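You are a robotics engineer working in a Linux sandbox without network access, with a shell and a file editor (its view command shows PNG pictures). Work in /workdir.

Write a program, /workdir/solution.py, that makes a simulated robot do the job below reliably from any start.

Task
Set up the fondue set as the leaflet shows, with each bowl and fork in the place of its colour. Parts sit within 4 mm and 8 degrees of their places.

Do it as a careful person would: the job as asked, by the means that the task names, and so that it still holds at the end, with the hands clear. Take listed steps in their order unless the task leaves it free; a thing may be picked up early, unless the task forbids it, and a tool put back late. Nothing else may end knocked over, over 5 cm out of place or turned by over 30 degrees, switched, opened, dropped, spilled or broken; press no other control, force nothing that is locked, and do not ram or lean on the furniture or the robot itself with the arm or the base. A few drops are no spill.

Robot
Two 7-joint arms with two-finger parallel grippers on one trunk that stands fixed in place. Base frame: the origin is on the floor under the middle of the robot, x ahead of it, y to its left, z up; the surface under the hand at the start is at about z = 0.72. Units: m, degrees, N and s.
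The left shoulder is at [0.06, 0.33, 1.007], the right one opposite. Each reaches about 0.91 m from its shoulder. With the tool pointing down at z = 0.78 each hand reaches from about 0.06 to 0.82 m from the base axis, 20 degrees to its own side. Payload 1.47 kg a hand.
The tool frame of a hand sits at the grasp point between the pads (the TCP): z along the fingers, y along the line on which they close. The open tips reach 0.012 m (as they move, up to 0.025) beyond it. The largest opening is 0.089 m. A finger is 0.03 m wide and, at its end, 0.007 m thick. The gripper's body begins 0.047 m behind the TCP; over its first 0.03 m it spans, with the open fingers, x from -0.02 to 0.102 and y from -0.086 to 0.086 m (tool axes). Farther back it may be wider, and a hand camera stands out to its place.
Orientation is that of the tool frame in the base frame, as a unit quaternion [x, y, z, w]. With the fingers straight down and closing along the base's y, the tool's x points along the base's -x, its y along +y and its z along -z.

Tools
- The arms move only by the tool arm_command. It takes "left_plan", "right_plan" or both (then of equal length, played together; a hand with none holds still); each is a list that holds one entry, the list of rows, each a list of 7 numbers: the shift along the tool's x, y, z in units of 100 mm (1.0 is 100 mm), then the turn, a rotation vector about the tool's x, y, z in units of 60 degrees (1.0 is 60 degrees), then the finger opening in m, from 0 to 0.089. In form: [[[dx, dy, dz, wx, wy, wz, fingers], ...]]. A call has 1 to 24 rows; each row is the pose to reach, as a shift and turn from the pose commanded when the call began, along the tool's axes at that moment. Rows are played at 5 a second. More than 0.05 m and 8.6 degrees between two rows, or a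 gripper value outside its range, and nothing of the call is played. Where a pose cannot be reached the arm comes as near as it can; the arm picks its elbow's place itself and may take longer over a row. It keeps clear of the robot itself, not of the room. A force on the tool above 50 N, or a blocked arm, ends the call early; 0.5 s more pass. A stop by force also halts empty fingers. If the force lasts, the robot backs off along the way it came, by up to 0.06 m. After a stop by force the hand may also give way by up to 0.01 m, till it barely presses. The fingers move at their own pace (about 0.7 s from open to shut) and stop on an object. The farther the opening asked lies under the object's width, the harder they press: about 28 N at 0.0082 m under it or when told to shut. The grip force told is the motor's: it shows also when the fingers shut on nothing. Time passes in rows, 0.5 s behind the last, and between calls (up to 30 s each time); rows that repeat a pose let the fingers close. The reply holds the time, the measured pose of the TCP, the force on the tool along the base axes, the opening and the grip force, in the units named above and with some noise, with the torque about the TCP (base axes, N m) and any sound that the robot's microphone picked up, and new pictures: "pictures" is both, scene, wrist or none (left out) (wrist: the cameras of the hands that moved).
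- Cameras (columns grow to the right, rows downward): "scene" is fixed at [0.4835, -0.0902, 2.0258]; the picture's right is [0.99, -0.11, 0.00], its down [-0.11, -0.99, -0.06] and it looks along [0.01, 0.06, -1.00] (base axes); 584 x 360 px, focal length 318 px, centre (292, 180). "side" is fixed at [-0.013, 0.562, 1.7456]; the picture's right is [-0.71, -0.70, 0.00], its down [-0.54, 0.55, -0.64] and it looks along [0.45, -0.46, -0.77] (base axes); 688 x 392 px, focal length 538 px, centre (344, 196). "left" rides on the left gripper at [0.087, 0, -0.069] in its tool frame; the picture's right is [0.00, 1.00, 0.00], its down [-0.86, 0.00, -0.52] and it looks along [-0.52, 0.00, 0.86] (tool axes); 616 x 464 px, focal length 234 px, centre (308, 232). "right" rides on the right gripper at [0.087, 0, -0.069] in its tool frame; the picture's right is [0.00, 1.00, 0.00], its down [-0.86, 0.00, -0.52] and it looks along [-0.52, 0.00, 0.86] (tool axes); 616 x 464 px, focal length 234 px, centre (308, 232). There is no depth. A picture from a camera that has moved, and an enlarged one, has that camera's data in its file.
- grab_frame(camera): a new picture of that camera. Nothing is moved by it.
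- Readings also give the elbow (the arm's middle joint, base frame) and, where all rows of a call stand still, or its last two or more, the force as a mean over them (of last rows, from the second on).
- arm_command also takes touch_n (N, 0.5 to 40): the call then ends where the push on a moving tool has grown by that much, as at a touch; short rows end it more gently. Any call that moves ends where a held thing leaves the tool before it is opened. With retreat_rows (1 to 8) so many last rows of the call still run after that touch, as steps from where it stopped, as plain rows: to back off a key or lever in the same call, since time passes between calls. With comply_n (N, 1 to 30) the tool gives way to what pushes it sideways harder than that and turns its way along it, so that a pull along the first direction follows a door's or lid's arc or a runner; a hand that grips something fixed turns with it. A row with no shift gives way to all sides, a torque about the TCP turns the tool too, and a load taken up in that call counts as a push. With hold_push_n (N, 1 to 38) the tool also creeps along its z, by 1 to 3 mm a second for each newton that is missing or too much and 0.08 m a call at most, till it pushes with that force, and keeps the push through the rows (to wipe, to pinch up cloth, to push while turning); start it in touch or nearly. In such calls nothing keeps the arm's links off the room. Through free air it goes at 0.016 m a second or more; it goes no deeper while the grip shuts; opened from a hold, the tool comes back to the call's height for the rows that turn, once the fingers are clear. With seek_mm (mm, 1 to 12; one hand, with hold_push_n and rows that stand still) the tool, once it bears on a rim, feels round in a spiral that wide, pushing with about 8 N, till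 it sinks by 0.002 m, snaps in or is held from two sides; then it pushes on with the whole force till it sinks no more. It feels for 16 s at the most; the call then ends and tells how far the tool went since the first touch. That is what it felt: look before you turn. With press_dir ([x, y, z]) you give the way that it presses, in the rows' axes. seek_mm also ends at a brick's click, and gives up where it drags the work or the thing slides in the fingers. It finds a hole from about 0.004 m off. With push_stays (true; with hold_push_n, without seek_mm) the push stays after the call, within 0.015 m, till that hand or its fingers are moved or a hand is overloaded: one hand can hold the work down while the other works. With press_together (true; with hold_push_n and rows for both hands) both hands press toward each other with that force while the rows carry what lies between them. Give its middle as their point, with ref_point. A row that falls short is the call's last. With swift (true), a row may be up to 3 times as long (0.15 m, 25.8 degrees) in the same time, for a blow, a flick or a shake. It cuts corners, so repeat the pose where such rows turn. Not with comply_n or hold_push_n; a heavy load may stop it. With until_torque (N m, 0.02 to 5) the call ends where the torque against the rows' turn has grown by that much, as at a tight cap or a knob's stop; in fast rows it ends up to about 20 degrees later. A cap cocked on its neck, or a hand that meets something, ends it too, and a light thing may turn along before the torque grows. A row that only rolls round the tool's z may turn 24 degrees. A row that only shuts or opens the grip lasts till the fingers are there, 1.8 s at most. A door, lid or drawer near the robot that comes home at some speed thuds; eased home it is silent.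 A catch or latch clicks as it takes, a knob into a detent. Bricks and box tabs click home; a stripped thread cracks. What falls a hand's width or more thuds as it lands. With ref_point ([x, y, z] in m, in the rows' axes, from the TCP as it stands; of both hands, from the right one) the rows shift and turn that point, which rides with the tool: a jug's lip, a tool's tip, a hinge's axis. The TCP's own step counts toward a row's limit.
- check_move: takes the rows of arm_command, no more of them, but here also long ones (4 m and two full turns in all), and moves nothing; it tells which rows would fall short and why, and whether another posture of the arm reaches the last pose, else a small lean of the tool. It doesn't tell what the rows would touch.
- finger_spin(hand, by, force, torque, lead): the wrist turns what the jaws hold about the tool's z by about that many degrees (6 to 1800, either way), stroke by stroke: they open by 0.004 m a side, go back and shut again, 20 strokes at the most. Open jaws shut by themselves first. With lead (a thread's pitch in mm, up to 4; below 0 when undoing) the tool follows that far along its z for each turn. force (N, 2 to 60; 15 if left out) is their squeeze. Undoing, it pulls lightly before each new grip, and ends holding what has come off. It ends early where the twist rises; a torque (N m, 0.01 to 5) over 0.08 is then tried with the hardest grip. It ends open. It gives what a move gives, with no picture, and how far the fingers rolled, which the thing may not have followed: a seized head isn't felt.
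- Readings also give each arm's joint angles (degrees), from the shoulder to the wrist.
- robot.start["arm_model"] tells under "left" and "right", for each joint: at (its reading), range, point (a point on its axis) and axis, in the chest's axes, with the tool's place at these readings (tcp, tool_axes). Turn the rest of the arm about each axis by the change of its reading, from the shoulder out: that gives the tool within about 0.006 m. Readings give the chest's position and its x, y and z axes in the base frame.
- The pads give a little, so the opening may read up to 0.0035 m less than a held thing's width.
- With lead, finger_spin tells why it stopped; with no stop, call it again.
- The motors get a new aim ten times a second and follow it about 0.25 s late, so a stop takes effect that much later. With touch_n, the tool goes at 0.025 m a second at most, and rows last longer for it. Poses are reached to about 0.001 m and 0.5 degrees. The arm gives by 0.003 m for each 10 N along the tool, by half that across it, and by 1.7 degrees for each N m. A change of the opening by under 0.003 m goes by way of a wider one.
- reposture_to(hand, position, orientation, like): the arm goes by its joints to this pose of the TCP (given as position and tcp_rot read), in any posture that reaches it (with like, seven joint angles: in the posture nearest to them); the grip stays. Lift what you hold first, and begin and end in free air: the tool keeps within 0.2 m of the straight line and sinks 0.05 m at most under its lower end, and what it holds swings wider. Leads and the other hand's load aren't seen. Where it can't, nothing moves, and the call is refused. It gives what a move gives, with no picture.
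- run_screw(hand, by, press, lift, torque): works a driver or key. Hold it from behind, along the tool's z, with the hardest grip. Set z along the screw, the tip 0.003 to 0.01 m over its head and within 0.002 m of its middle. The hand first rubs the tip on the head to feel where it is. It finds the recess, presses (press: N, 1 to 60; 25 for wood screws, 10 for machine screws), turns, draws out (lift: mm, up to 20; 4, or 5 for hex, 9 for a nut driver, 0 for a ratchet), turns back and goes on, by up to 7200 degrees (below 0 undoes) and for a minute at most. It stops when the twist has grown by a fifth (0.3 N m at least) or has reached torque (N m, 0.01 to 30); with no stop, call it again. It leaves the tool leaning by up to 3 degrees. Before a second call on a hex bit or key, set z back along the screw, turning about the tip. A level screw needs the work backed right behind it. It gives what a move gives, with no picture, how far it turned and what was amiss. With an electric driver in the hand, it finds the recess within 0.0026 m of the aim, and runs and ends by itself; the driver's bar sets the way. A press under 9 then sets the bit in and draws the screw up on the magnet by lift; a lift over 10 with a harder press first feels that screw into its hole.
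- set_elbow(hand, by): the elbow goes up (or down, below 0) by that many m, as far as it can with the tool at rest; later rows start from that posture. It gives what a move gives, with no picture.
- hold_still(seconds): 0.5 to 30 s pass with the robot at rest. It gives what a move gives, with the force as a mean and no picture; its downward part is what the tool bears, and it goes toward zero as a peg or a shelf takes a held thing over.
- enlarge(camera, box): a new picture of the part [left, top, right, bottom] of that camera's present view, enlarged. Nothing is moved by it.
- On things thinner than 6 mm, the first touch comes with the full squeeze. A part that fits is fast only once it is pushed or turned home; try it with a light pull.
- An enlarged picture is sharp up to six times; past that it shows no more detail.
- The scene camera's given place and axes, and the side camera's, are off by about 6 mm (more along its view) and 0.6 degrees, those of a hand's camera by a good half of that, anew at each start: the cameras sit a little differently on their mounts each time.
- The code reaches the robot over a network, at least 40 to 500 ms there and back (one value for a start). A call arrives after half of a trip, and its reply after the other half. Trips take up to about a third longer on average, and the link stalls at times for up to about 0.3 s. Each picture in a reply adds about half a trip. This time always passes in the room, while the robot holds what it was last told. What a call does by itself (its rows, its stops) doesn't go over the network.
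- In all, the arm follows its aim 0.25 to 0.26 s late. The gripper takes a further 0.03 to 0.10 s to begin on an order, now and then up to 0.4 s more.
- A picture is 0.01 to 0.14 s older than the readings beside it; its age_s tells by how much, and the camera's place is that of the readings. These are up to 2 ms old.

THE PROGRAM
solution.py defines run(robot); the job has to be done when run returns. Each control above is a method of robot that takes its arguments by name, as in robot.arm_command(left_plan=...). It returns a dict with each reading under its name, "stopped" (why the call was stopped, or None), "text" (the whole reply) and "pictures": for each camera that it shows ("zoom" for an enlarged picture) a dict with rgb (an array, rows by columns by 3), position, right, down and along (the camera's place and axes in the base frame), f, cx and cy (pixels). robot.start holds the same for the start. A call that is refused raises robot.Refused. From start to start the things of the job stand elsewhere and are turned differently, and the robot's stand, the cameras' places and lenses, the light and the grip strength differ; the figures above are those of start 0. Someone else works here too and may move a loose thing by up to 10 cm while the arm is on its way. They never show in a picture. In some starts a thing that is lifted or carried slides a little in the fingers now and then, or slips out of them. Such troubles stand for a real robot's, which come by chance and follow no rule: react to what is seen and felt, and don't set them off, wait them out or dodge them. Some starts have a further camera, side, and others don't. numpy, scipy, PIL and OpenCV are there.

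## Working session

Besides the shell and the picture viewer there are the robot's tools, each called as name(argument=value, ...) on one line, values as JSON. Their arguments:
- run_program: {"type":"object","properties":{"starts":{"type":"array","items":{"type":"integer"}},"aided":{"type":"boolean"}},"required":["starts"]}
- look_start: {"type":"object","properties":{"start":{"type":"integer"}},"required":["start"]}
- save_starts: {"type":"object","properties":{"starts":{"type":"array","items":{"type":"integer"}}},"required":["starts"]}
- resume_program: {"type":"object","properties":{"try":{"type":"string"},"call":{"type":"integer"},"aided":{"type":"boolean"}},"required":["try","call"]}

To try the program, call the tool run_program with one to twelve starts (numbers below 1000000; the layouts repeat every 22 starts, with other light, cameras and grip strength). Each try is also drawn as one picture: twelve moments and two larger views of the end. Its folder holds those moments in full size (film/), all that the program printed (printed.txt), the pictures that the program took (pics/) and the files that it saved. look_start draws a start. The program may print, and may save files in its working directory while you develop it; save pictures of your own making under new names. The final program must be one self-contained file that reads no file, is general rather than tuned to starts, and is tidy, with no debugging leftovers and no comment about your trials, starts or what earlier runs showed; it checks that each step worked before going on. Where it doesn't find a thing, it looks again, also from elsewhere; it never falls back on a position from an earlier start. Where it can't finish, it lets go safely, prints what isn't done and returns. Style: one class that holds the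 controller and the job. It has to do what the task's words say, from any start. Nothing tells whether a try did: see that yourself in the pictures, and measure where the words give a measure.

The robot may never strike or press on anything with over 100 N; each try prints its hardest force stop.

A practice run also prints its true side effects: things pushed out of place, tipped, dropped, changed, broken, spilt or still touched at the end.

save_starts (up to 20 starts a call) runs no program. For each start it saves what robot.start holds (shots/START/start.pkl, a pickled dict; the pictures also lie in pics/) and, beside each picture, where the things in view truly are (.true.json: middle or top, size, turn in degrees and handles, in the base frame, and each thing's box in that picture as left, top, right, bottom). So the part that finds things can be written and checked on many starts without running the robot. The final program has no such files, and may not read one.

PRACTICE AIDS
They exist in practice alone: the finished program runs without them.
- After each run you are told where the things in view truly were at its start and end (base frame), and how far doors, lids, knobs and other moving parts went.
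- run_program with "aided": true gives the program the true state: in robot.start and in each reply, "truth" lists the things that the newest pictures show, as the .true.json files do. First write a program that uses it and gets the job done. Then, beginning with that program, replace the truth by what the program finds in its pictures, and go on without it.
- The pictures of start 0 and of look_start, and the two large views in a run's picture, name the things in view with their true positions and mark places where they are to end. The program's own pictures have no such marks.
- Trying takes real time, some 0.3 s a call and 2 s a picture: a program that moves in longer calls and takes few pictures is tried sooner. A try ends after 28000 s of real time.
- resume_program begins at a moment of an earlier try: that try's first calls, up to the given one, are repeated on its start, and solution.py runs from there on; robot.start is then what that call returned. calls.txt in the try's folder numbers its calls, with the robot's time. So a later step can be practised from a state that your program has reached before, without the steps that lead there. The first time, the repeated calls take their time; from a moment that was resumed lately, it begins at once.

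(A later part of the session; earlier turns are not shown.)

```bash
cd /workdir; cat src/a_head.py src/b_shapes.py src/c_arm.py
```

```text
"""Sets up the fondue set as its leaflet shows.

Every thing is known by its shape. The hand cameras find the things by fitting their outlines to the
edges in the pictures; grasps and paths are planned against those shapes. Each part is measured again
before it is gripped, while it is held and after it is let go.

Poses are 4 x 4 matrices in the base frame. Shapes are written in mm, all else is in m and degrees.
"""
import contextlib
import functools
import itertools
from types import SimpleNamespace as Record

import cv2
import numpy as np
from scipy.spatial.distance import cdist
from scipy.spatial.transform import Rotation

MM = 0.001
TABLE = 0.72
UP = np.array([0.0, 0.0, 1.0])
HANDS = ('right', 'left')
WIDEST = 0.089


# ---------------------------------------------------------------- poses

def pose(at=(0, 0, 0), axes='z', angles=0.0):
    """The pose at a point, turned by Euler angles."""
    result = np.eye(4)
    result[:3, :3] = Rotation.from_euler(axes, angles, degrees=True).as_matrix()
    result[:3, 3] = at
    return result


def nudge(change):
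    """The pose made of a shift and a rotation vector in radians."""
    result = np.eye(4)
    result[:3, :3] = cv2.Rodrigues(np.array(change[3:], float))[0]
    result[:3, 3] = change[:3]
    return result


def shifted(place, by):
    result = np.array(place)
    result[..., :3, 3] += by
    return result


def apply(place, points):
    return points @ place[:3, :3].T + place[:3, 3]


def unapply(place, points):
    return (points - place[:3, 3]) @ place[:3, :3]


def between(first, second):
    """The second pose in the axes of the first."""
    return np.linalg.inv(first) @ second


def length(vectors):
    return np.sqrt(np.einsum('...i,...i', vectors, vectors))


def unit(vectors):
    return vectors / np.maximum(length(vectors), 1e-12)[..., None]


def angle(first, second):
    return np.degrees(np.arccos(np.clip(np.einsum('...i,...i', unit(first), unit(second)), -1, 1)))


def turn_of(place):
    return np.degrees(Rotation.from_matrix(place[:3, :3]).as_rotvec())


def heading(vectors):
    return np.degrees(np.arctan2(vectors[..., 1], vectors[..., 0]))


def wrapped(degrees, period=360):
    return (degrees + period / 2) % period - period / 2


def tool_pose(coordinates):
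    """Tool poses from x, y, z, the heading of the camera's side, the fingers' lean to that side and their roll."""
    coordinates = np.asarray(coordinates, float)
    result = np.zeros(coordinates.shape[:-1] + (4, 4))
    turn = Rotation.from_euler('ZYX', coordinates[..., 3:] * [1, -1, 1], degrees=True)
    result[..., :3, :3] = turn.as_matrix() * [1, -1, -1]
    result[..., :3, 3] = coordinates[..., :3]
    result[..., 3, 3] = 1
    return result


def coordinates_of(tool):
    return np.r_[tool[:3, 3], Rotation.from_matrix(tool[:3, :3] * [1, -1, -1]).as_euler('ZYX', degrees=True) * [1, -1, 1]]


def glide(start, end, step=0.03):
    """Poses on the straight way from one pose to another, without the first."""
    turn = np.radians(turn_of(between(start, end)))
    shift = end[:3, 3] - start[:3, 3]
    count = int(max(1, np.ceil(length(shift) / step), np.ceil(np.degrees(length(turn)) / 7)))
    return [shifted(start @ nudge(np.r_[0, 0, 0, turn * part]), shift * part)
            for part in np.arange(1, count + 1) / count]


# ---------------------------------------------------------------- solids

def block(low, high, corner=0, place=np.eye(4)):
    """A box between two corners; its upright edges are rounded by corner."""
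    low, high = np.minimum(low, high) * MM, np.maximum(low, high) * MM
    half = (high - low) / 2
    return Record(place=place @ pose((low + high) / 2), half=half, reach=length(half), corner=corner * MM, profile=None)


def turned(profile, place=np.eye(4)):
    """A solid of revolution about z from its (radius, height) outline, which runs outward from below."""
    profile = np.array(profile, float) * MM
    middle = (profile[:, 1].min() + profile[:, 1].max()) / 2
    profile[:, 1] -= middle
    half = profile.max(axis=0)[[0, 0, 1]]
    cell, border = 0.2 * MM, 30 * MM
    corner = np.array([-half[0] - border, -half[2] - border])
    columns, rows = np.ceil(-2 * corner / cell).astype(int)
    inside = np.zeros((rows, columns), np.uint8)
    for side in (1, -1):
        cv2.fillPoly(inside, [np.round((profile * [side, 1] - corner) / cell).astype(np.int32)], 1)
    field = cv2.distanceTransform(1 - inside, cv2.DIST_L2, 5) - cv2.distanceTransform(inside, cv2.DIST_L2, 5)
    return Record(place=place @ pose((0, 0, middle)), half=half, reach=np.hypot(half[0], half[2]), profile=profile,
                  field=(field + 1) * cell, cell=cell, origin=corner)


def rod(radius, height, place=np.eye(4)):
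    return turned([(0, 0), (radius, 0), (radius, height), (0, height)], place)


def distance_to(solid, points):
    """Signed distances of points, given in the solid's own axes."""
    if solid.profile is None:
        beyond = np.abs(points) - solid.half
        return length(np.maximum(beyond, 0)) + np.minimum(beyond.max(axis=-1), 0)
    cells = (np.stack([np.hypot(points[..., 0], points[..., 1]), points[..., 2]], -1) - solid.origin) / solid.cell
    within = np.clip(cells, 0, np.array(solid.field.shape[::-1]) - 1)
    index = (within + 0.5).astype(int)
    return solid.field[index[..., 1], index[..., 0]] + length(cells - within) * solid.cell


def hides(solid, points, eye, margin):
    """Which of the points the solid, grown by the margin, hides from the eye; all in the solid's own axes."""
    rays = eye - points
    with np.errstate(divide='ignore', invalid='ignore'):
        low, high = (-solid.half - margin - points) / rays, (solid.half + margin - points) / rays
    enter = np.maximum(np.fmin(low, high).max(axis=1), 0)
    leave = np.minimum(np.fmax(low, high).min(axis=1), 1)
    hit = enter < leave
    if solid.profile is not None and hit.any():
        steps = np.linspace(enter[hit], leave[hit], 40, axis=1)
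        hit[hit] = (distance_to(solid, points[hit, None] + steps[..., None] * rays[hit, None]) < margin).any(axis=1)
    return hit


def circle(radius, centre, spacing):
    """Points of a level circle with their tangents."""
    turns = np.linspace(0, 2 * np.pi, max(12, int(2 * np.pi * radius / spacing)), endpoint=False)
    outward = np.c_[np.cos(turns), np.sin(turns), 0 * turns]
    return outward * radius + centre, np.cross(UP, outward)


def line(start, end, spacing):
    """Points of a line with their tangents."""
    count = int(round(length(end - start) / spacing))
    parts = (np.arange(count) + 0.5) / max(count, 1)
    return start + parts[:, None] * (end - start), np.tile(unit(end - start), (count, 1))


def edges_of(solid, eye, spacing):
    """The creases and contours of a solid as seen from the eye, as pieces of points and tangents."""
    if solid.profile is None:
        for axis, first, second in itertools.product(range(2 if solid.corner else 3), (-1, 1), (-1, 1)):
            along = np.eye(3)[axis] * (solid.half[axis] - solid.corner)
            middle = np.roll([0, first, second], axis) * solid.half
            yield line(middle - along, middle + along, spacing)
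        return
    corners = solid.profile
    sides = np.roll(corners, -1, axis=0) - corners
    normals = unit(sides[:, ::-1] * [1, -1])
    for (radius, height), side, normal, earlier in zip(corners, sides, normals, np.roll(normals, 1, axis=0)):
        if radius > 0:
            points, tangents = circle(radius, UP * height, spacing)
            facing = [np.einsum('ij,ij->i', np.c_[points[:, :2] / radius * n[0], np.full(len(points), n[1])],
                                eye - points) > 0 for n in (earlier, normal)]
            convex = earlier[0] * normal[1] - earlier[1] * normal[0] > 0
            shown = (facing[0] != facing[1]) & convex | facing[0] & facing[1] & (angle(earlier, normal) > 70)
            yield points[shown], tangents[shown]
        if normal[0] > 0.1:
            cosine = (radius - normal[1] * (eye[2] - height) / normal[0]) / max(np.hypot(*eye[:2]), 1e-9)
            for turn in np.arccos(cosine) * np.array([-1, 1]) + np.arctan2(eye[1], eye[0]) if abs(cosine) < 1 else ():
                plane = np.array([[np.cos(turn), np.sin(turn), 0], UP])
                yield line(np.array([radius, height]) @ plane, (np.array([radius, height]) + side) @ plane, spacing)


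def skin_of(solid, spacing):
    """Points spread over the surface of a solid, in the axes of the thing that it belongs to."""
    if solid.profile is None:
        ticks = [np.linspace(-half, half, int(np.ceil(2 * half / spacing)) + 1) for half in solid.half]
        points = np.stack(np.meshgrid(*ticks), -1).reshape(-1, 3)
        return apply(solid.place, points[np.isclose(np.abs(points), solid.half).any(axis=1)])
    rings = [corner for start, end in zip(solid.profile[:-1], solid.profile[1:])
             for corner in np.linspace(start, end, int(np.ceil(length(end - start) / spacing)), endpoint=False)]
    return apply(solid.place, np.vstack([circle(radius, UP * height, spacing)[0] for radius, height in rings if radius]))


def shape(*solids, holes=(), lines=(), painted=0.5, bare=-1):
    """A thing's shape: its solids, its holes' rims as (x, y, z, radius) and the lines drawn on it.

    Above the height bare, at least the painted share of what shows has the thing's colour."""
    skin = np.vstack([skin_of(solid, min(0.012, max(0.005, solid.reach / 8))) for solid in solids])
    middle, coat = (skin.min(axis=0) + skin.max(axis=0)) / 2, skin[skin[:, 2] > bare * MM]
    thickness = np.median(np.ptp(skin, axis=0))
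    return Record(solids=solids, drawn=solids, holes=np.reshape(holes, (-1, 4)) * MM,
                  lines=np.reshape(lines, (-1, 2, 3)) * MM, painted=painted, coat=coat[::len(coat) // 150 + 1], skin=skin, middle=middle,
                  reach=length(skin - middle).max(), radius=length(skin[:, :2]).max(), thickness=thickness,
                  slender=thickness < 0.02)


def off_axis(whole):
    """A round shape of which only that shows which is off its axis."""
    return Record(**{**vars(whole), 'drawn': whole.solids[1:], 'holes': whole.holes[whole.holes[:, :2].any(axis=1)],
                     'coat': skin_of(whole.solids[-1], 0.008), 'painted': 0.5})


def placed(thing, place):
    """A copy of a thing at another pose."""
    return Record(**{**vars(thing), 'pose': place})


def middle_of(thing):
    return apply(thing.pose, thing.shape.middle)


def skin_at(thing):
    return apply(thing.pose, thing.shape.skin)

# ---------------------------------------------------------------- the set

PLACE_COLOURS = ('red', 'yellow', 'green', 'blue')
LEG_HOLES = [(47 * np.cos(turn), 47 * np.sin(turn)) for turn in np.radians([90, 210, 330])]
BOWL_RECESSES = [(-112, -42), (-112, 42), (112, 42), (112, -42)]
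RAIL_HOLES = [(-72, 105), (-24, 105), (24, 105), (72, 105)]
RACK_LEGS = [(-105, -75), (-50, -75), (5, -75)]
RACK_FORKS = [(120, -75), (120, -25), (120, 25), (120, 75)]
SHEET = pose(axes='y', angles=31)
PANELS = ([((0, -201, z), (0, 201, z)) for z in (7, 92, 179, 265)]
          + [((0, y, 92), (0, y, 265)) for y in (-100, 0)] + [((0, y, 7), (0, y, 265)) for y in (-201, 100, 201)]
          + [((0, y, 20), (0, y, 76)) for y in (-84, -168)] * 3 + [((0, -86, z), (0, -166, z)) for z in (18, 77)] * 3)
WICK = np.array(list(itertools.product(np.linspace(-3, 3, 13), np.linspace(-3, 3, 13), [17]))) * MM


def bores(centres, height, radius):
    """The rims of chamfered holes."""
    return [(*centre, height - 1 + chamfer, radius + chamfer) for centre in centres for chamfer in (0, 1)]


SHAPES = {
    'board': shape(block((-150, -85, 0), (150, 125, 24), 20), block((-110, 93, 104), (110, 117, 118), 5),
                   *(rod(5, 80, pose((x * MM, 0.105, 0.024))) for x in (-100, 100)),
                   holes=bores([(0, 0)], 24, 23) + bores(LEG_HOLES, 24, 6.3) + bores(BOWL_RECESSES, 24, 21)
                   + bores(RAIL_HOLES, 118, 4.6)),
    'rack': shape(block((-135, -110, 0), (145, 110, 8)), block((-125, -89, 8), (25, -61, 26), 3),
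                  block((108, -99, 99), (132, 99, 112), 2),
                  *(block((108, side * 91, 8), (132, side * 99, 99)) for side in (-1, 1))),
    'tray': shape(block((-140, -130, 0), (140, 130, 8)),
                  *(block((16, y - 3, 8), (127, y + 3, 20)) for y in (89.5, 34)),
                  *(block((31, y - 3, 8), (112, y + 3, 16)) for y in (-36, -96))),
    'leaflet': shape(block((0, -210, -3), (1, 210, 297), place=SHEET), lines=apply(SHEET, np.array(PANELS))),
    'cup': shape(turned([(0, 0), (21.5, 0), (22.5, 1), (22.5, 24), (20.5, 24), (19.5, 23), (19.5, 16), (0, 16)]),
                 holes=bores([(0, 0)], 24, 19.5)),
    'tea light': shape(turned([(0, 0), (18, 0), (19, 1), (19, 15), (18, 16), (0, 16)]), holes=[(0, 0, 16, 18)]),
    'leg': shape(turned([(0, 0), (5, 0), (6, 1), (6, 67), (5, 68), (3.8, 68), (3.8, 74.3), (1.8, 76.3), (0, 76.3)]),
                 painted=0.3),
    'ring': shape(turned([(36, 0), (59, 0), (59, 8), (37, 8), (36, 7), (36, 0)]),
                  holes=bores([(0, 0)], 8, 36) + [(*at, 8, 5) for at in LEG_HOLES]),
    'bowl': shape(turned([(0, 0), (19.5, 0), (20.5, 1), (20.5, 12), (27, 20), (28, 42.5), (24.3, 42.5), (24, 23),
                          (17, 14.5), (0, 14.5)]), holes=[(0, 0, 14.5, 17)], painted=0.4),
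    'fork': shape(turned([(0, 24), (2, 24), (2, 70), (3, 70), (4.2, 72), (4.2, 86), (6.5, 86), (6.5, 153.5),
                          (4, 156), (0, 156)]), block((-3.3, -0.7, 0), (3.3, 0.7, 24)), bare=90),
    'pot': shape(turned([(0, 0), (33, 0), (34, 1), (34, 6), (39, 6), (46, 11), (55, 30), (55, 60), (51, 60), (51, 30),
                         (43, 14), (0, 14)]),
                 turned([(0, 55), (8, 55), (8, 95), (9.5, 115), (7, 118), (0, 118)], pose((0, 0, 0.041), 'x', 90)),
                 holes=[(0, 0, 14, 43)], painted=0.08),
    'lid': shape(turned([(0, 0), (49.5, 0), (50.5, 1), (50.5, 8), (56, 8), (56, 12), (35, 17), (8, 19), (8, 23),
                         (13, 27), (13, 39), (10, 42), (0, 42)]), painted=0.4),
}


# The leaflet's steps in order: each part, its colour and its seat. A seat is the thing that carries the part
# and where the part's foot sits in it; the board's y points to its rail.
STEPS = ([('cup', 'grey', 'board', (0, 0, 12)), ('tea light', 'grey', 'cup', (0, 0, 16))]
         + [('leg', 'black', 'board', (*at, 12)) for at in LEG_HOLES] + [('ring', 'grey', 'board', (0, 0, 80))]
         + [('bowl', colour, 'board', (*at, 12)) for colour, at in zip(PLACE_COLOURS, BOWL_RECESSES)][::-1]
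         + [('fork', colour, 'board', (*at, 32)) for colour, at in zip(PLACE_COLOURS, RAIL_HOLES)][::-1]
         + [('pot', 'red', 'ring', (0, 0, 2)), ('lid', 'red', 'pot', (0, 0, 52))])
RACK_SEATS = {'leg': [(*at, 10) for at in RACK_LEGS], 'fork': [(*at, 26) for at in RACK_FORKS]}
FLAT_SPOTS = {'rack': [(x, y, 8) for x in (-70, 0) for y in (0, 55)], 'tray': [(-70, y, 8) for y in (-65, 0, 65)]}


def grip(width, low, high, radius=0, cost=0.0, lying=False):
    """A way to hold a part: across its axis, or on its wall at a radius, with the pads between two heights.

    Some serve only to move a part that lies on its side."""
    return Record(width=width * MM, low=low * MM, high=high * MM, radius=radius * MM, cost=cost, lying=lying)


def kind(depth, period, cover, *grips):
    """A kind of part: how deep it sinks into its seat, after which turn it looks the same (0 if it is round),
    which later part covers it, and its grips."""
    return Record(depth=depth * MM, period=period, cover=cover, grips=grips)


KINDS = {
    'cup': kind(12, 0, 'tea light', grip(45, 13.5, 24)),
    'tea light': kind(8, 0, 'ring', grip(38, 8.5, 16)),
    'leg': kind(12, 0, 'ring', grip(12, 40, 68), grip(12, 22, 55, lying=True), grip(12, -12, 21, lying=True)),
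    'ring': kind(8, 120, 'pot', grip(25, -1, 8, 46.5)),
    'bowl': kind(12, 0, None, grip(55.5, 23, 42), grip(9, 28, 42, 22.3, cost=1.5)),
    'fork': kind(86, 180, None, grip(13, 120, 154), grip(13, 80, 113, lying=True), grip(4, 34, 67, cost=3, lying=True)),
    'pot': kind(6, 360, 'lid', grip(6, 36, 60, 51.7)),
    'lid': kind(8, 0, None, grip(26, 23, 39)),
}

# ---------------------------------------------------------------- the robot's build

UPPER_ARM, FOREARM, WRIST = (0.0525, 0.293), (0.0775, 0.3425), (0.076, 0.247)
PAD_WIDTH = 0.033
PALM = (block((-24, -53, -47), (31, 53, -85)), block((-34, -51, -85), (37, 51, -152)),
        block((-57, -17, -83), (-30, 17, -118)), rod(40, 150, pose((0, 0, -0.30))))
CAMERA_MOUNT = (block((-13, -13, -13), (13, 13, 13), place=pose((0.094, 0, -0.083), 'y', -31)),
                block((-36, -4, -4), (36, 4, 4), place=pose((0.064, 0, -0.104), 'y', -33)))
PALM_SKIN = np.vstack([skin_of(solid, 0.012) for solid in PALM + CAMERA_MOUNT])


def fingertip(opening):
    """How far the fingertips reach beyond the TCP."""
    return 0.012 - 0.042 + np.sqrt(0.055 ** 2 - (0.0355 - (WIDEST - opening) / 2) ** 2)


@functools.lru_cache(maxsize=None)
def fingers(opening_mm):
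    """The solids and the skin of both fingers with their links, in the tool's axes."""
    face, tip, knuckle = opening_mm / 2, fingertip(opening_mm * MM) / MM, 55 + 0.38 * opening_mm
    solids = []
    for side in (-1, 1):
        solids += [block((-16.5, side * face, tip), (16.5, side * (face + 7), tip - 41)),
                   block((-9, side * (face + 7), tip - 8), (9, side * (face + 14), tip - 41)),
                   block((-16, side * (face + 2), tip - 41), (16, side * (face + 20), -47)),
                   block((-8, side * (face + 20), tip - 46), (8, side * (face + 34), -60)),
                   block((-8, side * (face + 20), tip - 56), (8, side * knuckle, -85))]
    return solids, np.vstack([skin_of(solid, 0.008) for solid in solids])


def arm_posture(shoulder, tools):
    """The joint angles, wrist, elbow and stretch of an arm that reaches the tool poses with its elbow on top."""
    upper, fore = np.hypot(*UPPER_ARM), np.hypot(*FOREARM)
    along, flange = tools[:, :3, 2], tools[:, :3, 3] - WRIST[1] * tools[:, :3, 2] - shoulder
    forearm = unit((tools[:, :3, 3] - shoulder) * [1, 1, 0])
    for _ in range(6):
        wrist = flange + WRIST[0] * np.cross(unit(np.cross(forearm, along)), along)
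        stretch = length(wrist)
        bend = np.arccos(np.clip((stretch ** 2 - upper ** 2 - fore ** 2) / (2 * upper * fore), -1, 1))
        swing = np.arctan2(wrist[:, 1], wrist[:, 0])
        rise = (np.arctan2(np.hypot(wrist[:, 0], wrist[:, 1]), wrist[:, 2])
                - np.arctan2(fore * np.sin(bend), upper + fore * np.cos(bend)))
        slope = rise + bend + np.arctan2(*FOREARM)
        forearm = np.c_[np.cos(swing) * np.sin(slope), np.sin(swing) * np.sin(slope), np.cos(slope)]
    hand = Rotation.from_euler('ZY', np.c_[swing, slope]).as_matrix().transpose(0, 2, 1) @ tools[:, :3, :3] * [-1, -1, 1]
    lift = rise - np.arctan2(*UPPER_ARM)
    joints = np.degrees(np.c_[swing, lift, 0 * swing, slope - lift, np.arctan2(hand[:, 1, 2], hand[:, 0, 2]),
                              np.arccos(np.clip(hand[:, 2, 2], -1, 1)), np.arctan2(hand[:, 2, 1], -hand[:, 2, 0])])
    if shoulder[1] > 0:
        joints[:, ::2] *= -1
    elbow = upper * np.c_[np.cos(swing) * np.sin(rise), np.sin(swing) * np.sin(rise), np.cos(rise)]
    return Record(joints=joints, wrist=wrist + shoulder, elbow=elbow + shoulder, stretch=stretch,
                  outward=length(wrist[:, :2]))


def strain(posture, spare=0.0):
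    """How near postures are to the arm's limits: 0 when at ease, infinite beyond them."""
    joints = np.abs(posture.joints)
    near = np.maximum(0, [(posture.stretch - 0.59) / 0.052, (0.2 - posture.outward) / 0.07, (joints[:, 3] - 155) / 17,
                          (joints[:, 4] - 50) / 50, (35 - joints[:, 5]) / 22, (joints[:, 5] - 130) / 30,
                          (joints[:, 6] - 110) / 45])
    return np.where(near.max(axis=0) > 1 + spare, np.inf, (near ** 2).sum(axis=0))
```

```bash
cd /workdir; cat src/d_sight.py
```

```text
# ---------------------------------------------------------------- seeing

# Hue range (degrees) and least saturation of each colour.
COLOURS = {'red': (-25, 10, 0.38), 'yellow': (30, 65, 0.45), 'green': (75, 175, 0.2), 'blue': (200, 250, 0.33)}
# How far a fit may shift (m) and turn (radians) a thing from where it was expected, about the base axes.
FLAT = np.array([0.03, 0.03, 1e-5, 1e-5, 1e-5, 0.2])
PROPPED = np.array([0.03, 0.03, 0.008, 0.02, 0.02, 0.2])
SHIFTED = np.array([0.001, 0.001, 1e-5, 1e-5, 1e-5, 1e-5])
RESTING = np.array([0.03, 0.03, 0.0002, 0.002, 0.002, 0.3])
LEVEL = np.array([0.03, 0.03, 0.004, 0.003, 0.003, 0.3])
LOOSE = np.array([0.03, 0.03, 0.004, 0.12, 0.12, 0.3])
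SEATED = np.array([0.002, 0.002, 0.004, 0.004, 0.004, 0.01])
SPUN = np.array([1e-5, 1e-5, 1e-5, 1e-5, 1e-5, 0.3])
FALLEN = np.array([0.03, 0.03, 0.03, 0.25, 0.25, 0.25])
# The same for a camera on its mount.
MOUNT_PLAY = np.array([0.004, 0.004, 0.008, 0.007, 0.007, 0.007])


def make_view(picture, hand, body):
    """A picture prepared for fitting. The body is the hand that took it, as a thing that hides others."""
    rgb = np.float32(picture['rgb'])
    smooth = cv2.GaussianBlur(rgb, (0, 0), 1.0)
    hue, saturation, value = cv2.split(cv2.cvtColor(smooth, cv2.COLOR_RGB2HSV))
    paints = {name: ((hue - low) % 360 < high - low) & (saturation > least)
              for name, (low, high, least) in COLOURS.items()}
    paints['grey'] = (saturation < 0.22) | (np.abs(hue - 230) < 45) & (saturation < 0.5)
    paints['black'] = value < 0.45 * np.percentile(value[::4, ::4], 90)
    camera = camera_pose(picture)
    return Record(hand=hand, body=body, given=camera, camera=camera, f=picture['f'], size=np.array(rgb.shape[1::-1]),
                  centre=np.array([picture['cx'], picture['cy']]) - 0.5, paints=paints,
                  slopes=[cv2.Sobel(smooth, -1, across, 1 - across, scale=1 / 8) for across in (1, 0)],
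                  light=cv2.blur(rgb.mean(axis=2), (7, 7)) + 25)


def camera_pose(picture):
    result = shifted(np.eye(4), picture['position'])
    result[:3, :3] = Rotation.from_matrix(np.transpose([picture[key] for key in ('right', 'down', 'along')])).as_matrix()
    return result


def project(view, points):
    local = unapply(view.camera, points)
    return local[..., :2] / np.maximum(local[..., 2:], 0.01) * view.f + view.centre


def within(view, pixels, border=3):
    return ((pixels > border) & (pixels < view.size - 1 - border)).all(axis=-1)


def sample(image, pixels, method=cv2.INTER_LINEAR):
    return cv2.remap(image, np.float32(pixels), None, method, borderMode=cv2.BORDER_REPLICATE)


def unhidden(points, eye, thing, others):
    """Which points of a thing are hidden from the eye neither by itself nor by the others."""
    shown = np.ones(len(points), bool)
    middle = middle_of(thing)
    for other in [thing, *(other for other in others if other is not thing)]:
        for solid in other.shape.solids:
            place = other.pose @ solid.place
            along = np.clip((place[:3, 3] - middle) @ unit(eye - middle), 0, length(eye - middle))
            if length(middle + along * unit(eye - middle) - place[:3, 3]) < solid.reach + thing.shape.reach:
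                shown[shown] = ~hides(solid, unapply(place, points[shown]), unapply(place, eye),
                                      -1.2 * MM if other is thing else 1.5 * MM)
    return shown


def outline(thing, eye, spacing, others=()):
    """The points of a thing's edges that show from the eye, with their tangents."""
    pieces = [(thing.pose, circle(hole[3], hole[:3], spacing / 2)) for hole in thing.shape.holes]
    pieces += [(thing.pose, line(*ends, spacing)) for ends in thing.shape.lines]
    for solid in thing.shape.drawn:
        place = thing.pose @ solid.place
        pieces += [(place, piece) for piece in edges_of(solid, unapply(place, eye), spacing)]
    points = np.vstack([apply(place, piece[0]) for place, piece in pieces])
    tangents = np.vstack([piece[1] @ place[:3, :3].T for place, piece in pieces])
    shown = unhidden(points, eye, thing, others)
    return points[shown], tangents[shown]


def surface(thing, eye, others=()):
    """Some points of a thing's coloured surface that show from the eye."""
    points = apply(thing.pose, thing.shape.coat)
    return points[unhidden(points, eye, thing, others)]


def shares_of(points, eye, spacing):
    """How much each point of an outline counts: the less, the more of them crowd together as seen from the eye."""
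    rays = np.float32(unit(points - eye) * length(points - eye).mean() / spacing)
    return 2.5 / np.exp(-0.5 * cdist(rays, rays, 'sqeuclidean')).sum(axis=1)


def normals_of(view, points, tangents):
    return unit(project(view, points + 0.1 * MM * tangents) - project(view, points))[:, ::-1] * [1, -1]


def edge_matches(view, thing, others, reach):
    """For each point of a thing's outline: the picture's edges across it, and how it moves with the thing."""
    eye = view.camera[:3, 3]
    grain = length(middle_of(thing) - eye) / view.f
    spacing = max(2 * grain, thing.shape.reach / 35)
    points, tangents = outline(thing, eye, spacing, [view.body, *others])
    shown = within(view, project(view, points))
    if shown.sum() < 12:
        return None
    points, tangents = points[shown], tangents[shown]
    pixels, normals = project(view, points), normals_of(view, points, tangents)
    steps = np.arange(-int(reach / grain) - 3, int(reach / grain) + 4)
    probes = pixels[:, None] + steps[:, None] * normals[:, None]
    across, down = (sample(slope, probes) for slope in view.slopes)
    cosine, sine = normals.T[:, :, None, None]
    right_way, wrong_way = length(across * cosine + down * sine), length(across * sine - down * cosine)
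    before, here, after = right_way[:, :-2], right_way[:, 1:-1], right_way[:, 2:]
    contrast = (np.maximum(right_way - 1.5 * wrong_way, 0) / sample(view.light, probes))[:, 1:-1] ** 2
    local = unapply(view.camera, points)
    sideways = np.c_[normals, -np.einsum('ij,ij->i', normals, local[:, :2]) / local[:, 2]]
    size = local[:, 2:] / view.f
    return Record(points=points, normals=sideways @ view.camera[:3, :3].T, grain=size, spacing=spacing,
                  offsets=(steps[1:-1] + (before - after) / np.minimum(2 * (before - 2 * here + after), -1e-6)) * size,
                  strengths=((here >= before) & (here > after)) * contrast / (contrast + 0.035 ** 2))


def levers(match, frame):
    """How far a shift and turn about the frame's axes moves each point across its edge."""
    normals = match.normals @ frame[:3, :3]
    return np.c_[normals, np.cross(unapply(frame, match.points), normals)]


def fit(thing, views, others, play, reach=0.008, frame=None, first_change=np.zeros(6), mounts=None):
    """Moves a thing onto its edges in the views, within its play about the frame's axes.

    Given the corrections of the hands' camera mounts, it improves them too."""
    frame = pose(middle_of(thing)) if frame is None else frame
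    start = between(frame, thing.pose)
    stiffness = 1 / np.r_[play, np.tile(MOUNT_PLAY if mounts else 1e-6 * MOUNT_PLAY, 2)] ** 2
    total = np.r_[first_change, np.zeros(12)]
    thing.pose = frame @ nudge(first_change) @ start
    first_mounts = dict(mounts or {})
    for width in (reach, reach / 2.5, 1.2 * MM):
        matches = {index: match for index, view in enumerate(views) if (match := edge_matches(view, thing, others, width))}
        for index, match in matches.items():
            match.levers = np.zeros((len(match.points), 18))
            match.levers[:, :6] = levers(match, shifted(frame, frame[:3, :3] @ total[:3]))
            first = 6 + 6 * HANDS.index(views[index].hand)
            match.levers[:, first:first + 6] = -levers(match, views[index].camera)
        change = np.zeros(18)
        for spread in np.geomspace(width / 2, width / 6, 6):
            normal, pull = np.diag(stiffness), -stiffness * total
            for index, match in matches.items():
                misses = match.offsets - (match.levers @ change)[:, None]
                likely = match.strengths * np.exp(-0.5 * (misses / np.maximum(spread, 0.7 * match.grain)) ** 2)
                weights = likely / (likely.sum(axis=1, keepdims=True) + 0.1) / (0.4 * MM + 1.5 * match.grain) ** 2
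                normal += match.levers.T @ (match.levers * weights.sum(axis=1, keepdims=True))
                pull += match.levers.T @ (weights * match.offsets).sum(axis=1)
            change = np.linalg.solve(normal, pull)
        total += change
        thing.pose = frame @ nudge(total[:6]) @ start
        for view in views if mounts else ():
            first = 6 + 6 * HANDS.index(view.hand)
            mounts[view.hand] = first_mounts[view.hand] @ nudge(total[first:first + 6])
            view.camera = view.given @ mounts[view.hand]


def paint_share(thing, views, others):
    """How well the views show the thing's colour where it is thought to be, from 0 to 1."""
    if not thing.colour:
        return 1.0
    hits = []
    for view in views:
        pixels = project(view, surface(thing, view.camera[:3, 3], [view.body, *others]))
        columns, rows = np.round(pixels[within(view, pixels)]).astype(int).T
        hits += list(view.paints[thing.colour][rows, columns])
    return min(1.0, np.mean(hits) / thing.shape.painted) if hits else 0.0


def edge_maps(view, tolerance):
    """For eight directions, how strong an edge of that direction lies within the tolerance of each pixel."""
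    across, down = view.slopes
    kernel = cv2.getStructuringElement(cv2.MORPH_ELLIPSE, (2 * tolerance + 1,) * 2)
    slopes = [length(across * np.float32(np.cos(turn)) + down * np.float32(np.sin(turn))) for turn in np.arange(8) * np.pi / 8]
    contrasts = [(np.maximum(slopes[index] - 2 * slopes[index - 4], 0) / view.light) ** 2 for index in range(8)]
    return np.array([cv2.dilate(contrast / (contrast + 0.05 ** 2), kernel) for contrast in contrasts])


def cover_of(view, things):
    """The pixels of a view that the things take up."""
    covered = np.zeros(view.light.shape, np.uint8)
    for thing, solid in ((thing, solid) for thing in things for solid in thing.shape.solids):
        pixels = np.clip(project(view, apply(thing.pose, skin_of(solid, 0.05))), -5000, 5000)
        cv2.fillConvexPoly(covered, cv2.convexHull(pixels.astype(np.int32)), 1)
    return cv2.dilate(covered, np.ones((7, 7), np.uint8)) > 0


def unexplained(view, things):
    """A copy of a view without the edges of the things."""
    eye, kept = view.camera[:3, 3], np.ones(view.light.shape, np.float32)
    for thing in things:
        if within(view, project(view, skin_at(thing))).any():
            grain = length(middle_of(thing) - eye) / view.f
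            for pixel in np.clip(project(view, outline(thing, eye, 2 * grain, things)[0]), -99, 9999):
                cv2.circle(kept, np.round(pixel).astype(int).tolist(), int(2.5 + MM / grain), 0.15, -1)
    return Record(**{**vars(view), 'slopes': [slope * kept[..., None] for slope in view.slopes]})


def likely_poses(thing, view, others, stances, centre, radius):
    """The poses that explain a view best, of stances shifted to all points within the radius of the centre."""
    eye, step = view.camera[:3, 3], max(2.5 * MM, thing.shape.thickness / (40 if len(thing.shape.lines) else 20))
    scale, spacing = view.f / length(centre - eye), max(step, thing.shape.reach / 12)
    taken = cover_of(view, [other for other in others if thing.kind not in KINDS or other.kind == 'leaflet'])
    maps = edge_maps(view, int(np.ceil(0.5 * step * scale))) * np.where(taken, np.float32(0.3), np.float32(1))
    paint = np.float32(view.paints[thing.colour] if thing.colour else np.ones_like(view.light))
    promising = cv2.blur(paint, (int(max(0.03, 1.3 * thing.shape.thickness) * scale),) * 2) > 0.15 * thing.shape.painted
    count = min(15, int(radius / step) + 1)
    ticks, side = np.arange(-count, count + 1) * step, (2 * count + 1) * step
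    shifts = np.stack(np.meshgrid(ticks, ticks, [0]), -1).reshape(-1, 3)
    tiles = np.arange(-round(radius / side), round(radius / side) + 1) * side
    coloured = np.array([apply(stance, thing.shape.coat).mean(axis=0) for stance in stances])
    found = []
    for tile in np.stack(np.meshgrid(tiles + centre[0], tiles + centre[1], [0]), -1).reshape(-1, 3):
        inside = shifts[length((tile + shifts - centre)[:, :2]) <= radius + step]
        for stance, worthwhile in zip(stances, lookup(view, promising[None], 0, tile + coloured, inside).T):
            trial, spots = placed(thing, shifted(stance, tile)), inside[worthwhile]
            if not len(spots) or end_on(trial, view):
                continue
            points, tangents = outline(trial, eye, spacing)
            directions = np.round(heading(normals_of(view, points, tangents)) / 22.5).astype(int) % 8
            shares = shares_of(points, eye, spacing)
            scores = lookup(view, maps, directions, points, spots) @ shares / (shares.sum() + 2)
            if thing.colour:
                painted = lookup(view, paint[None], 0, surface(trial, eye), spots).mean(axis=1)
                scores *= np.minimum(1, painted / thing.shape.painted)
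            for _ in range(2):
                best = np.argmax(scores)
                found.append((scores[best], shifted(trial.pose, spots[best])))
                scores[length(spots - spots[best]) < 4 * step] = 0
    return found


def lookup(view, maps, layers, points, shifts):
    """What the maps hold under the points, for each shift of them."""
    local = np.float32(unapply(view.camera, points)) + np.float32(shifts @ view.camera[:3, :3])[:, None]
    scale = np.float32(view.f) / np.maximum(local[..., 2], np.float32(0.01))
    columns, rows = ((local[..., axis] * scale + np.float32(view.centre[axis] + 0.5)).astype(np.int32) for axis in (0, 1))
    inside = (columns >= 0) & (columns < view.size[0]) & (rows >= 0) & (rows < view.size[1])
    return maps[layers, rows * inside, columns * inside] * inside


def support(thing, views, others):
    """How much of a thing's outline lies on edges in the views, and how much of it shows."""
    sums = np.zeros(2)
    for view in views:
        if match := edge_matches(view, thing, others, 1.2 * MM):
            on_edge = (match.strengths * (np.abs(match.offsets) < 0.4 * MM + match.grain)).max(axis=1)
            shares = shares_of(match.points, view.camera[:3, 3], match.spacing)
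            sums += shares @ on_edge, shares.sum()
    return sums


def wick_evidence(thing, views, others):
    """How strongly the views speak for a tea light's wick being where it is thought to be, or against it."""
    evidence = 0.0
    for view in views if thing.kind == 'tea light' else ():
        points = apply(thing.pose, WICK)
        pixels = project(view, points)
        if within(view, pixels).all() and unhidden(points, view.camera[:3, 3], thing, [view.body, *others]).all():
            slopes = np.hypot(*(length(sample(slope, pixels[None])) for slope in view.slopes))
            evidence += 40 * np.clip((slopes / sample(view.light, pixels[None])).max() / 0.04 - 1, -1, 1)
    return evidence


def end_on(thing, view):
    return thing.shape.slender and angle(view.camera[:3, 3] - middle_of(thing), thing.pose[:3, 2]) < 14


def showing(thing, views):
    """The views that show enough of a thing, and a slender one from its side."""
    return [view for view in views if not end_on(thing, view)
            and within(view, project(view, skin_at(thing))).mean() > 0.5 - thing.shape.reach]


def changes(rises=(0,), about_x=(0,), about_y=(0,)):
    """All ways to combine rises with turns (degrees) about x or about y, as shifts and rotation vectors."""
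    turns = {(turn, 0) for turn in about_x} | {(0, turn) for turn in about_y}
    return [np.r_[0, 0, rise, np.radians(turn), 0] for rise in rises for turn in sorted(turns)]


LEANING = changes(about_x=(0, -10, 10), about_y=(-10, 10))
# A held part is fast, has slid, or has also turned between the pads: the play, starts and reach of each fit.
SLIPS = [(np.array([0.0012, 0.0007, 0.0015, 0.01, 0.008, 0.02]), changes(), 0.004),
         (np.array([0.0012, 0.0007, 0.006, 0.01, 0.008, 0.02]), changes((0.005, -0.004, -0.009, -0.016)), 0.006),
         (np.array([0.003, 0.0007, 0.006, 0.02, 0.1, 0.03]),
          changes((0, -0.009), about_y=(0, -10, 10, -22, 22, -38, 38)), 0.008)]


def surest(findings):
    return max(findings, key=lambda found: found.sure)


def fittest(findings):
    return max(findings, key=lambda found: found.evidence)


def plainest(*findings):
    """The first of the findings, unless a later and less likely one explains the views clearly better."""
    return findings[np.argmax([(found.evidence - 2 * rank) / (1 + 0.1 * rank) for rank, found in enumerate(findings)])]


def refine(thing, views, others, play, starts=changes(), reach=0.008, frame=None):
    """A copy of a thing fitted to the views from each of the starts, as it fits best.

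    It is sure by the share of its outline that lies on edges, and its evidence is the amount of that outline."""
    frame = pose(middle_of(thing)) if frame is None else frame
    findings = [placed(thing, thing.pose) for _ in starts]
    for found, start in zip(findings, starts):
        fit(found, views, others, play, reach, frame, start)
        change = between(frame, found.pose) @ between(thing.pose, frame)
        surprise = ((np.r_[change[:3, 3], np.radians(turn_of(change))] / play) ** 2).sum()
        belief = paint_share(found, views, others) * np.exp(-0.01 * min(surprise, 15))
        on_edge, shown = support(found, views, others)
        found.sure, found.evidence = belief * on_edge / (shown + 8), belief * on_edge - 0.3 * shown
    return fittest(findings)


def settle(part, views, others):
    """A copy of a part at rest fitted to close views of it. It rests squarely on what is under it unless it clearly leans."""
    if part.base and part.shape.slender:
        return plainest(*(refine(part, views, others, SEATED, changes([rise]), 0.005) for rise in (0, 0.011)))
    tilt, pivot = angle(part.pose[:3, 2], UP), pose(middle_of(part))
    turn = unit(np.cross(part.pose[:3, 2], UP)) * np.radians(wrapped(tilt, 90))
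    square = placed(part, pivot @ nudge(np.r_[0, 0, 0, turn]) @ between(pivot, part.pose))
    gap = 0 if part.base else np.clip(free_room(skin_at(square), others, 0.01), -0.01, 0.01)
    found = plainest(refine(placed(part, shifted(square.pose, -gap * UP)), views, others, RESTING),
                     refine(square, views, others, LEVEL), refine(part, views, others, LOOSE, LEANING))
    return best_spun(best_flipped(found, views, others) if tilt > 30 else found, views, others)


def best_spun(found, views, others):
    """A found part, turned about its axis till its handle or holes fit best."""
    if found.shape.slender or not KINDS[found.kind].period:
        return found
    detail = Record(**{**vars(found), 'shape': off_axis(found.shape)})
    findings = [refine(placed(detail, found.pose @ pose(angles=spin)), views, others, SPUN, reach=0.006, frame=found.pose)
                for spin in range(0, KINDS[found.kind].period, 8)]
    return placed(found, plainest(findings[0], fittest(findings)).pose)


def best_flipped(found, views, others):
    """A found part as it is or end for end, whichever fits better."""
    centre = pose(found.shape.middle * UP)
    flipped = placed(found, found.pose @ centre @ pose(axes='y', angles=180) @ np.linalg.inv(centre))
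    findings = [refine(trial, views, others, LOOSE, reach=0.004) for trial in (found, flipped)]
    return max(findings, key=lambda trial: trial.evidence + wick_evidence(trial, views, others))


def locate(thing, views, others, stances, centre, radius):
    """Searches the views for a thing in any of the stances. Gives copies of it where it may be."""
    likely = sorted((entry for view in views for entry in likely_poses(thing, view, others, stances, centre, radius)),
                    key=lambda entry: -entry[0])
    play, starts = (LOOSE, LEANING) if thing.kind in KINDS else (PROPPED if thing.kind == 'leaflet' else FLAT, changes())
    findings, tried = [], []
    for score, place in likely[:150]:
        trial, marks = placed(thing, place), apply(place, thing.shape.skin[::40])
        if len(tried) == 6 or findings and score < 0.7 * surest(findings).sure:
            break
        if not crowded(trial, others) and all(length(marks - old).max() > 0.2 * thing.shape.thickness for old in tried):
            tried.append(marks)
            found = refine(trial, showing(trial, views), others, play, starts, max(0.008, thing.shape.thickness / 12))
            findings += [] if crowded(found, others) else [found]
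    return findings


def crowded(thing, others):
    """Whether a thing would share its room with another."""
    middle = middle_of(thing)
    for other in others:
        slab = other.shape.solids[0]
        if (other.kind in KINDS) == (thing.kind in KINDS):
            if length(middle_of(other) - middle) < 0.3 * (thing.shape.thickness + other.shape.thickness):
                return True
        elif thing.kind in KINDS and distance_to(slab, unapply(other.pose @ slab.place, middle)) < -0.003:
            return True
    return False
```

```bash
cd /workdir; cat src/e_plan.py
```

```text
# ---------------------------------------------------------------- planning

ROOM = 0.014    # how much wider than a part the fingers open around it
HOVER = 0.025   # how high over its seat a part is measured before it is set in
BALL = unit(np.array([way for way in itertools.product((-1, 0, 1), repeat=3) if any(way)], float))


def grasp_at(place, width, contact, cost):
    """A way to hold a part: the tool's pose in the part's axes, and the middle of the pads' touch in the tool's."""
    return Record(place=place, width=width, opening=min(width + ROOM, WIDEST), contact=contact, cost=cost)


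@functools.lru_cache(maxsize=None)
def grasps_of_kind(name, lying):
    """The ways to hold a kind of part, but for the swing about its axis. A short one that lies is also held end to end."""
    grasps, span = [], np.ptp(SHAPES[name].skin[:, 2])
    options = [option for option in KINDS[name].grips if lying or not option.lying]
    for option, lean in itertools.product(options, range(-170, 181, 10)):
        pad = np.stack(np.meshgrid(np.linspace(-0.5, 0.5, 34) * PAD_WIDTH, 0, fingertip(option.width) - np.arange(31) * MM),
                       -1).reshape(-1, 3)
        leaned = apply(tool_pose([0, 0, 0, 0, lean, 0]), pad)
        rise = option.low - leaned[:, 2].min() if abs(lean) <= 90 else option.high - leaned[:, 2].max()
        touching = (leaned[:, 2] + rise < option.high) & (leaned[:, 2] + rise > max(option.low, 0))
        hidden = 38 < lean < 65 and SHAPES[name].slender
        for side in (1, -1) if option.radius else (0,):
            place = tool_pose([-leaned[touching, 0].mean(), side * option.radius, rise, 0, lean, 0])
            grasps.append(grasp_at(place, option.width, pad[touching].mean(axis=0), option.cost + 0.7 * hidden))
    if lying and SHAPES[name].slender and span < WIDEST - 0.01:
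        for side, across in itertools.product((1, -1), (0, -0.013, 0.013)):
            contact = np.array([across, 0, fingertip(span) - 0.005])
            grasps.append(grasp_at(pose(span / 2 * UP, 'x', 90 * side) @ pose(-contact), span, contact, 1 + 50 * abs(across)))
    return grasps


def grasps_of(part):
    """The ways to hold a part as it stands or lies."""
    grasps, up = [], part.pose[2, :3]
    swings = np.array([pose(angles=heading(up) + swing) for swing in range(0, 360, 10)])
    floor = skin_at(part)[:, 2].min() + 0.5 * MM if up[2] < 0.9 else 0
    for grasp in grasps_of_kind(part.kind, abs(up[2]) < 0.7):
        for place in swings @ grasp.place:
            slant, steep = up @ place[:3, 1], -up @ place[:3, 2]
            if abs(slant) < 0.4 and steep > 0.3:
                unseen = max(0, -15 * place[:2, 0] @ part.shape.middle[:2])
                sunk = max(0, floor - apply(part.pose @ place, fingers(round(grasp.width / MM))[1])[:, 2].min())
                grasps.append(grasp_at(shifted(place, up * sunk), grasp.width, grasp.contact,
                                       grasp.cost + 2 * (1 - steep) + 8 * slant ** 2 + unseen))
    return grasps


def twisted(grasp, degrees):
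    """The tool's pose in the part's axes if the part has turned between the pads."""
    return grasp.place @ pose(grasp.contact, 'y', degrees) @ pose(-grasp.contact)


def way_in(tool):
    """The most nearly upward direction in which open fingers come off what is between them."""
    return unit(UP - tool[2, 1] * tool[:3, 1])


def arm_skin(shoulder, tools, opening, load=np.zeros((0, 3))):
    """Points on the hand, wrist and forearm, and on the load, for each of the tool's poses."""
    skin = np.vstack([fingers(round(opening / MM))[1], PALM_SKIN, load])
    posture = arm_posture(shoulder, tools)
    joints = [posture.wrist + part * (posture.elbow - posture.wrist) for part in (0, 0.25, 0.5)]
    joints.append(tools[:, :3, 3] - WRIST[1] * tools[:, :3, 2])
    return np.concatenate([skin @ tools[:, :3, :3].transpose(0, 2, 1) + tools[:, None, :3, 3]]
                          + [joint[:, None] + 0.06 * BALL for joint in joints], axis=1)


def free_room(points, things, limit):
    """The least distance from the points to the table and the things, up to the limit."""
    columns = np.ascontiguousarray(points.reshape(-1, 3).T)
    low, high = columns.min(axis=1, initial=np.inf), columns.max(axis=1, initial=-np.inf)
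    limit = min(limit, low[2] - TABLE)
    for thing, solid in ((thing, solid) for thing in things for solid in thing.shape.solids):
        place = thing.pose @ solid.place
        centre, half = place[:3, 3], np.abs(place[:3, :3]) @ solid.half + max(limit, 0)
        if (centre - half < high).all() and (centre + half > low).all():
            near = columns
            for axis in (2, 0, 1):
                near = near.compress(np.abs(near[axis] - centre[axis]) < half[axis], axis=1)
            limit = distance_to(solid, unapply(place, near.T)).min(initial=limit)
    return limit


def crowding(shoulder, tool, opening, things):
    """The cost of coming down on a part with the tool, by how close the hand comes to the things."""
    heights = np.array([0, 0.012, 0.025, 0.045, 0.07, 0.1])
    points = arm_skin(shoulder, shifted(np.tile(tool, (6, 1, 1)), heights[:, None] * way_in(tool)), opening)
    tips = points[0, :len(fingers(round(opening / MM))[1])]
    tips[:, 2] = np.maximum(tips[:, 2], tips[:, 2].min() + 7 * MM)
    tight = free_room(tips, things, 0.006)
    wide = free_room(points[:, len(tips):], things, 0.015) if tight > 0.002 else 0
    tight = free_room(points[1:, :len(tips)], things, tight) if wide > 0.003 else 0
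    return ((0.006 - tight) / 0.003) ** 2 + ((0.015 - wide) / 0.009) ** 2 if tight > 0.002 else np.inf


def effort(shoulder, tools, rise):
    """The strain of working at each of the tool's poses and at a height above it."""
    costs = [strain(arm_posture(shoulder, shifted(tools, UP * height))) for height in (-0.005, rise)]
    return np.maximum(*costs) + 0.6 * (1 + tools[:, 2, 2])


def best_move(part, goals, shoulders, others, spoilt, limit=np.inf, held=None):
    """The cheapest hand, grasp and goal by which the part goes to one of the goals in a single move.

    The first of the shoulders' hands is preferred, and tool poses that went wrong earlier are avoided."""
    grasps = [held] if held else grasps_of(part)
    places = np.array([grasp.place for grasp in grasps]).reshape(-1, 4, 4)
    rise = 2 * HOVER + max(goals[0].depth, KINDS[part.kind].depth if part.base else 0)
    best, known = None, {}

    def surcharge(hand, tool, opening, obstacles):
        key = hand, opening, len(obstacles), (np.round(tool * 500) + 0.0).tobytes()
        if key not in known:
            known[key] = crowding(shoulders[hand], tool, opening, obstacles) + sum(
                3 for earlier in spoilt if length(earlier[:3, 3] - tool[:3, 3]) < 0.02
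                and length(turn_of(between(earlier, tool))) < 25)
        return known[key]

    for rank, (hand, shoulder) in enumerate(shoulders.items() if grasps else ()):
        picks = part.pose @ places
        puts = np.array([goal.pose for goal in goals])[:, None] @ places
        costs = (effort(shoulder, puts.reshape(-1, 4, 4), rise).reshape(len(goals), -1)
                 + (0 if held else effort(shoulder, picks, rise)) + [grasp.cost for grasp in grasps]
                 + angle(picks[:, :3, 0], puts[..., :3, 0]) / 400 + 0.3 * rank)
        for goal, index in zip(*np.unravel_index(np.argsort(costs, axis=None), costs.shape)):
            cost, opening = costs[goal, index], grasps[index].opening
            if cost >= 0.85 * limit - 0.05:
                break
            cost += 0 if held else surcharge(hand, picks[index], opening, others + [part])
            if cost < limit:
                cost += surcharge(hand, puts[goal, index], opening, others)
            if cost < limit:
                best, limit = Record(hand=hand, grasp=grasps[index], goal=goals[goal], cost=cost), cost
    return best


def path_through(shoulder, corners, step):
    """Tool poses along corners given as coordinates whose swing is counted from the arm's own direction."""
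    pieces = [np.linspace(start, end, 1 + int(max(1, np.ceil(length((end - start)[:3]) / step),
                                                  np.ceil((length((end - start)[3:]) + 200 * length((end - start)[:2]))
                                                          / (200 * step)))))[1:]
              for start, end in zip(corners[:-1], corners[1:])]
    coordinates = np.vstack(pieces)
    coordinates[:, 3] += heading(coordinates[:, :3] - shoulder)
    return tool_pose(coordinates)


def clear_path(shoulder, start, end, opening, load, things, step):
    """A short and low way between two poses of the tool on which the arm and its load touch nothing.

    Only near an end that is tight may the way be as tight. The narrower it is, the shorter are its steps."""
    ends = np.array([coordinates_of(start), coordinates_of(end)])
    ends[:, 3] = wrapped(ends[:, 3] - heading(ends[:, :3] - shoulder))
    inward = np.c_[unit((shoulder - ends[:, :3]) * [1, 1, 0]), np.zeros((2, 3))]
    routes = [ends]
    for height, pull, drawn in itertools.product(np.arange(0.78, 1.13, 0.025), (0, 0.04, 0.1), (0, 0.1, 0.2)):
        tops = ends + pull * inward
        tops[:, 2] = np.maximum(ends[:, 2], height)
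        middle = tops.mean(axis=0) + drawn * inward.mean(axis=0)
        for bend in (0, 0.5):
            middle[4] += bend * (15 - middle[4])
            routes.append(np.array([ends[0], tops[0], middle, tops[1], ends[1]]))
    routes.sort(key=lambda route: length(np.diff(route[:, :3], axis=0)).sum() + np.abs(np.diff(route[:, 4])).sum() / 900)
    end_skins = arm_skin(shoulder, np.array([start, end]), opening, load)
    end_rooms = np.array([free_room(skin, things, 0.02) for skin in end_skins])
    for margin, spare in ((0.015, 0.0), (0.008, 0.1), (0.004, 0.2)):
        for route in routes:
            tools = path_through(shoulder, route, 0.012)
            if np.isfinite(strain(arm_posture(shoulder, tools), spare)).all():
                skins = arm_skin(shoulder, tools, opening, load)
                needs = (end_rooms - 1.5 * MM + 0.2 * length(skins[:, None, ::20] - end_skins[:, ::20]).mean(axis=2)).min(axis=1)
                if free_room(skins[needs >= margin], things, margin) >= margin and all(
                        free_room(skin, things, need) >= need for skin, need in zip(skins, needs) if need < margin):
                    return path_through(shoulder, route, min(step, 2.5 * margin))
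    return None


def resting(thing, tilt, turn, height):
    """The pose in which a thing, tilted and turned, rests at a height with its coloured part over the origin."""
    place = pose(axes='xz', angles=(tilt, turn))
    return shifted(place, np.r_[-apply(place, thing.shape.coat)[:, :2].mean(axis=0),
                                height - apply(place, thing.shape.skin)[:, 2].min()])


def stances_of(thing):
    """The ways in which a thing can stand on the table or the tray. The leaflet faces the robot."""
    if thing.kind not in KINDS:
        return [resting(thing, 0, turn, TABLE) for turn in (range(-45, 45, 2) if thing.kind == 'leaflet' else range(0, 360, 4))]
    return [resting(thing, 0, turn, TABLE + (0.016 if thing.kind == 'ring' else 0.004))
            for turn in range(0, KINDS[thing.kind].period or 1, 10)]


def falls_of(part):
    """The ways in which a part may rest after a fall: on the table, on the board or on the stand."""
    if part.shape.slender:
        turns = [(0, 0)] + [(90, turn) for turn in range(0, 360, 6)]
    else:
        turns = [(tilt, turn) for tilt in ((0, 20) if part.kind == 'ring' else range(0, 181, 30))
                 for turn in np.linspace(0, 360, 1 + int(15 * np.sin(np.radians(tilt))), endpoint=False)]
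    return [resting(part, tilt, turn, TABLE + height) for tilt, turn in turns for height in (0.003, 0.024, 0.085)]


def misplacement(part, place):
    """How far (m) a part is from a pose, and by how many degrees it is tilted and spun."""
    change, period = between(place, part.pose), KINDS[part.kind].period
    on_axis = part.shape.middle * UP
    return (length(apply(change, on_axis) - on_axis), angle(change[:3, 2], UP),
            abs(wrapped(heading(change[:3, 0]), period)) if period else 0)
```

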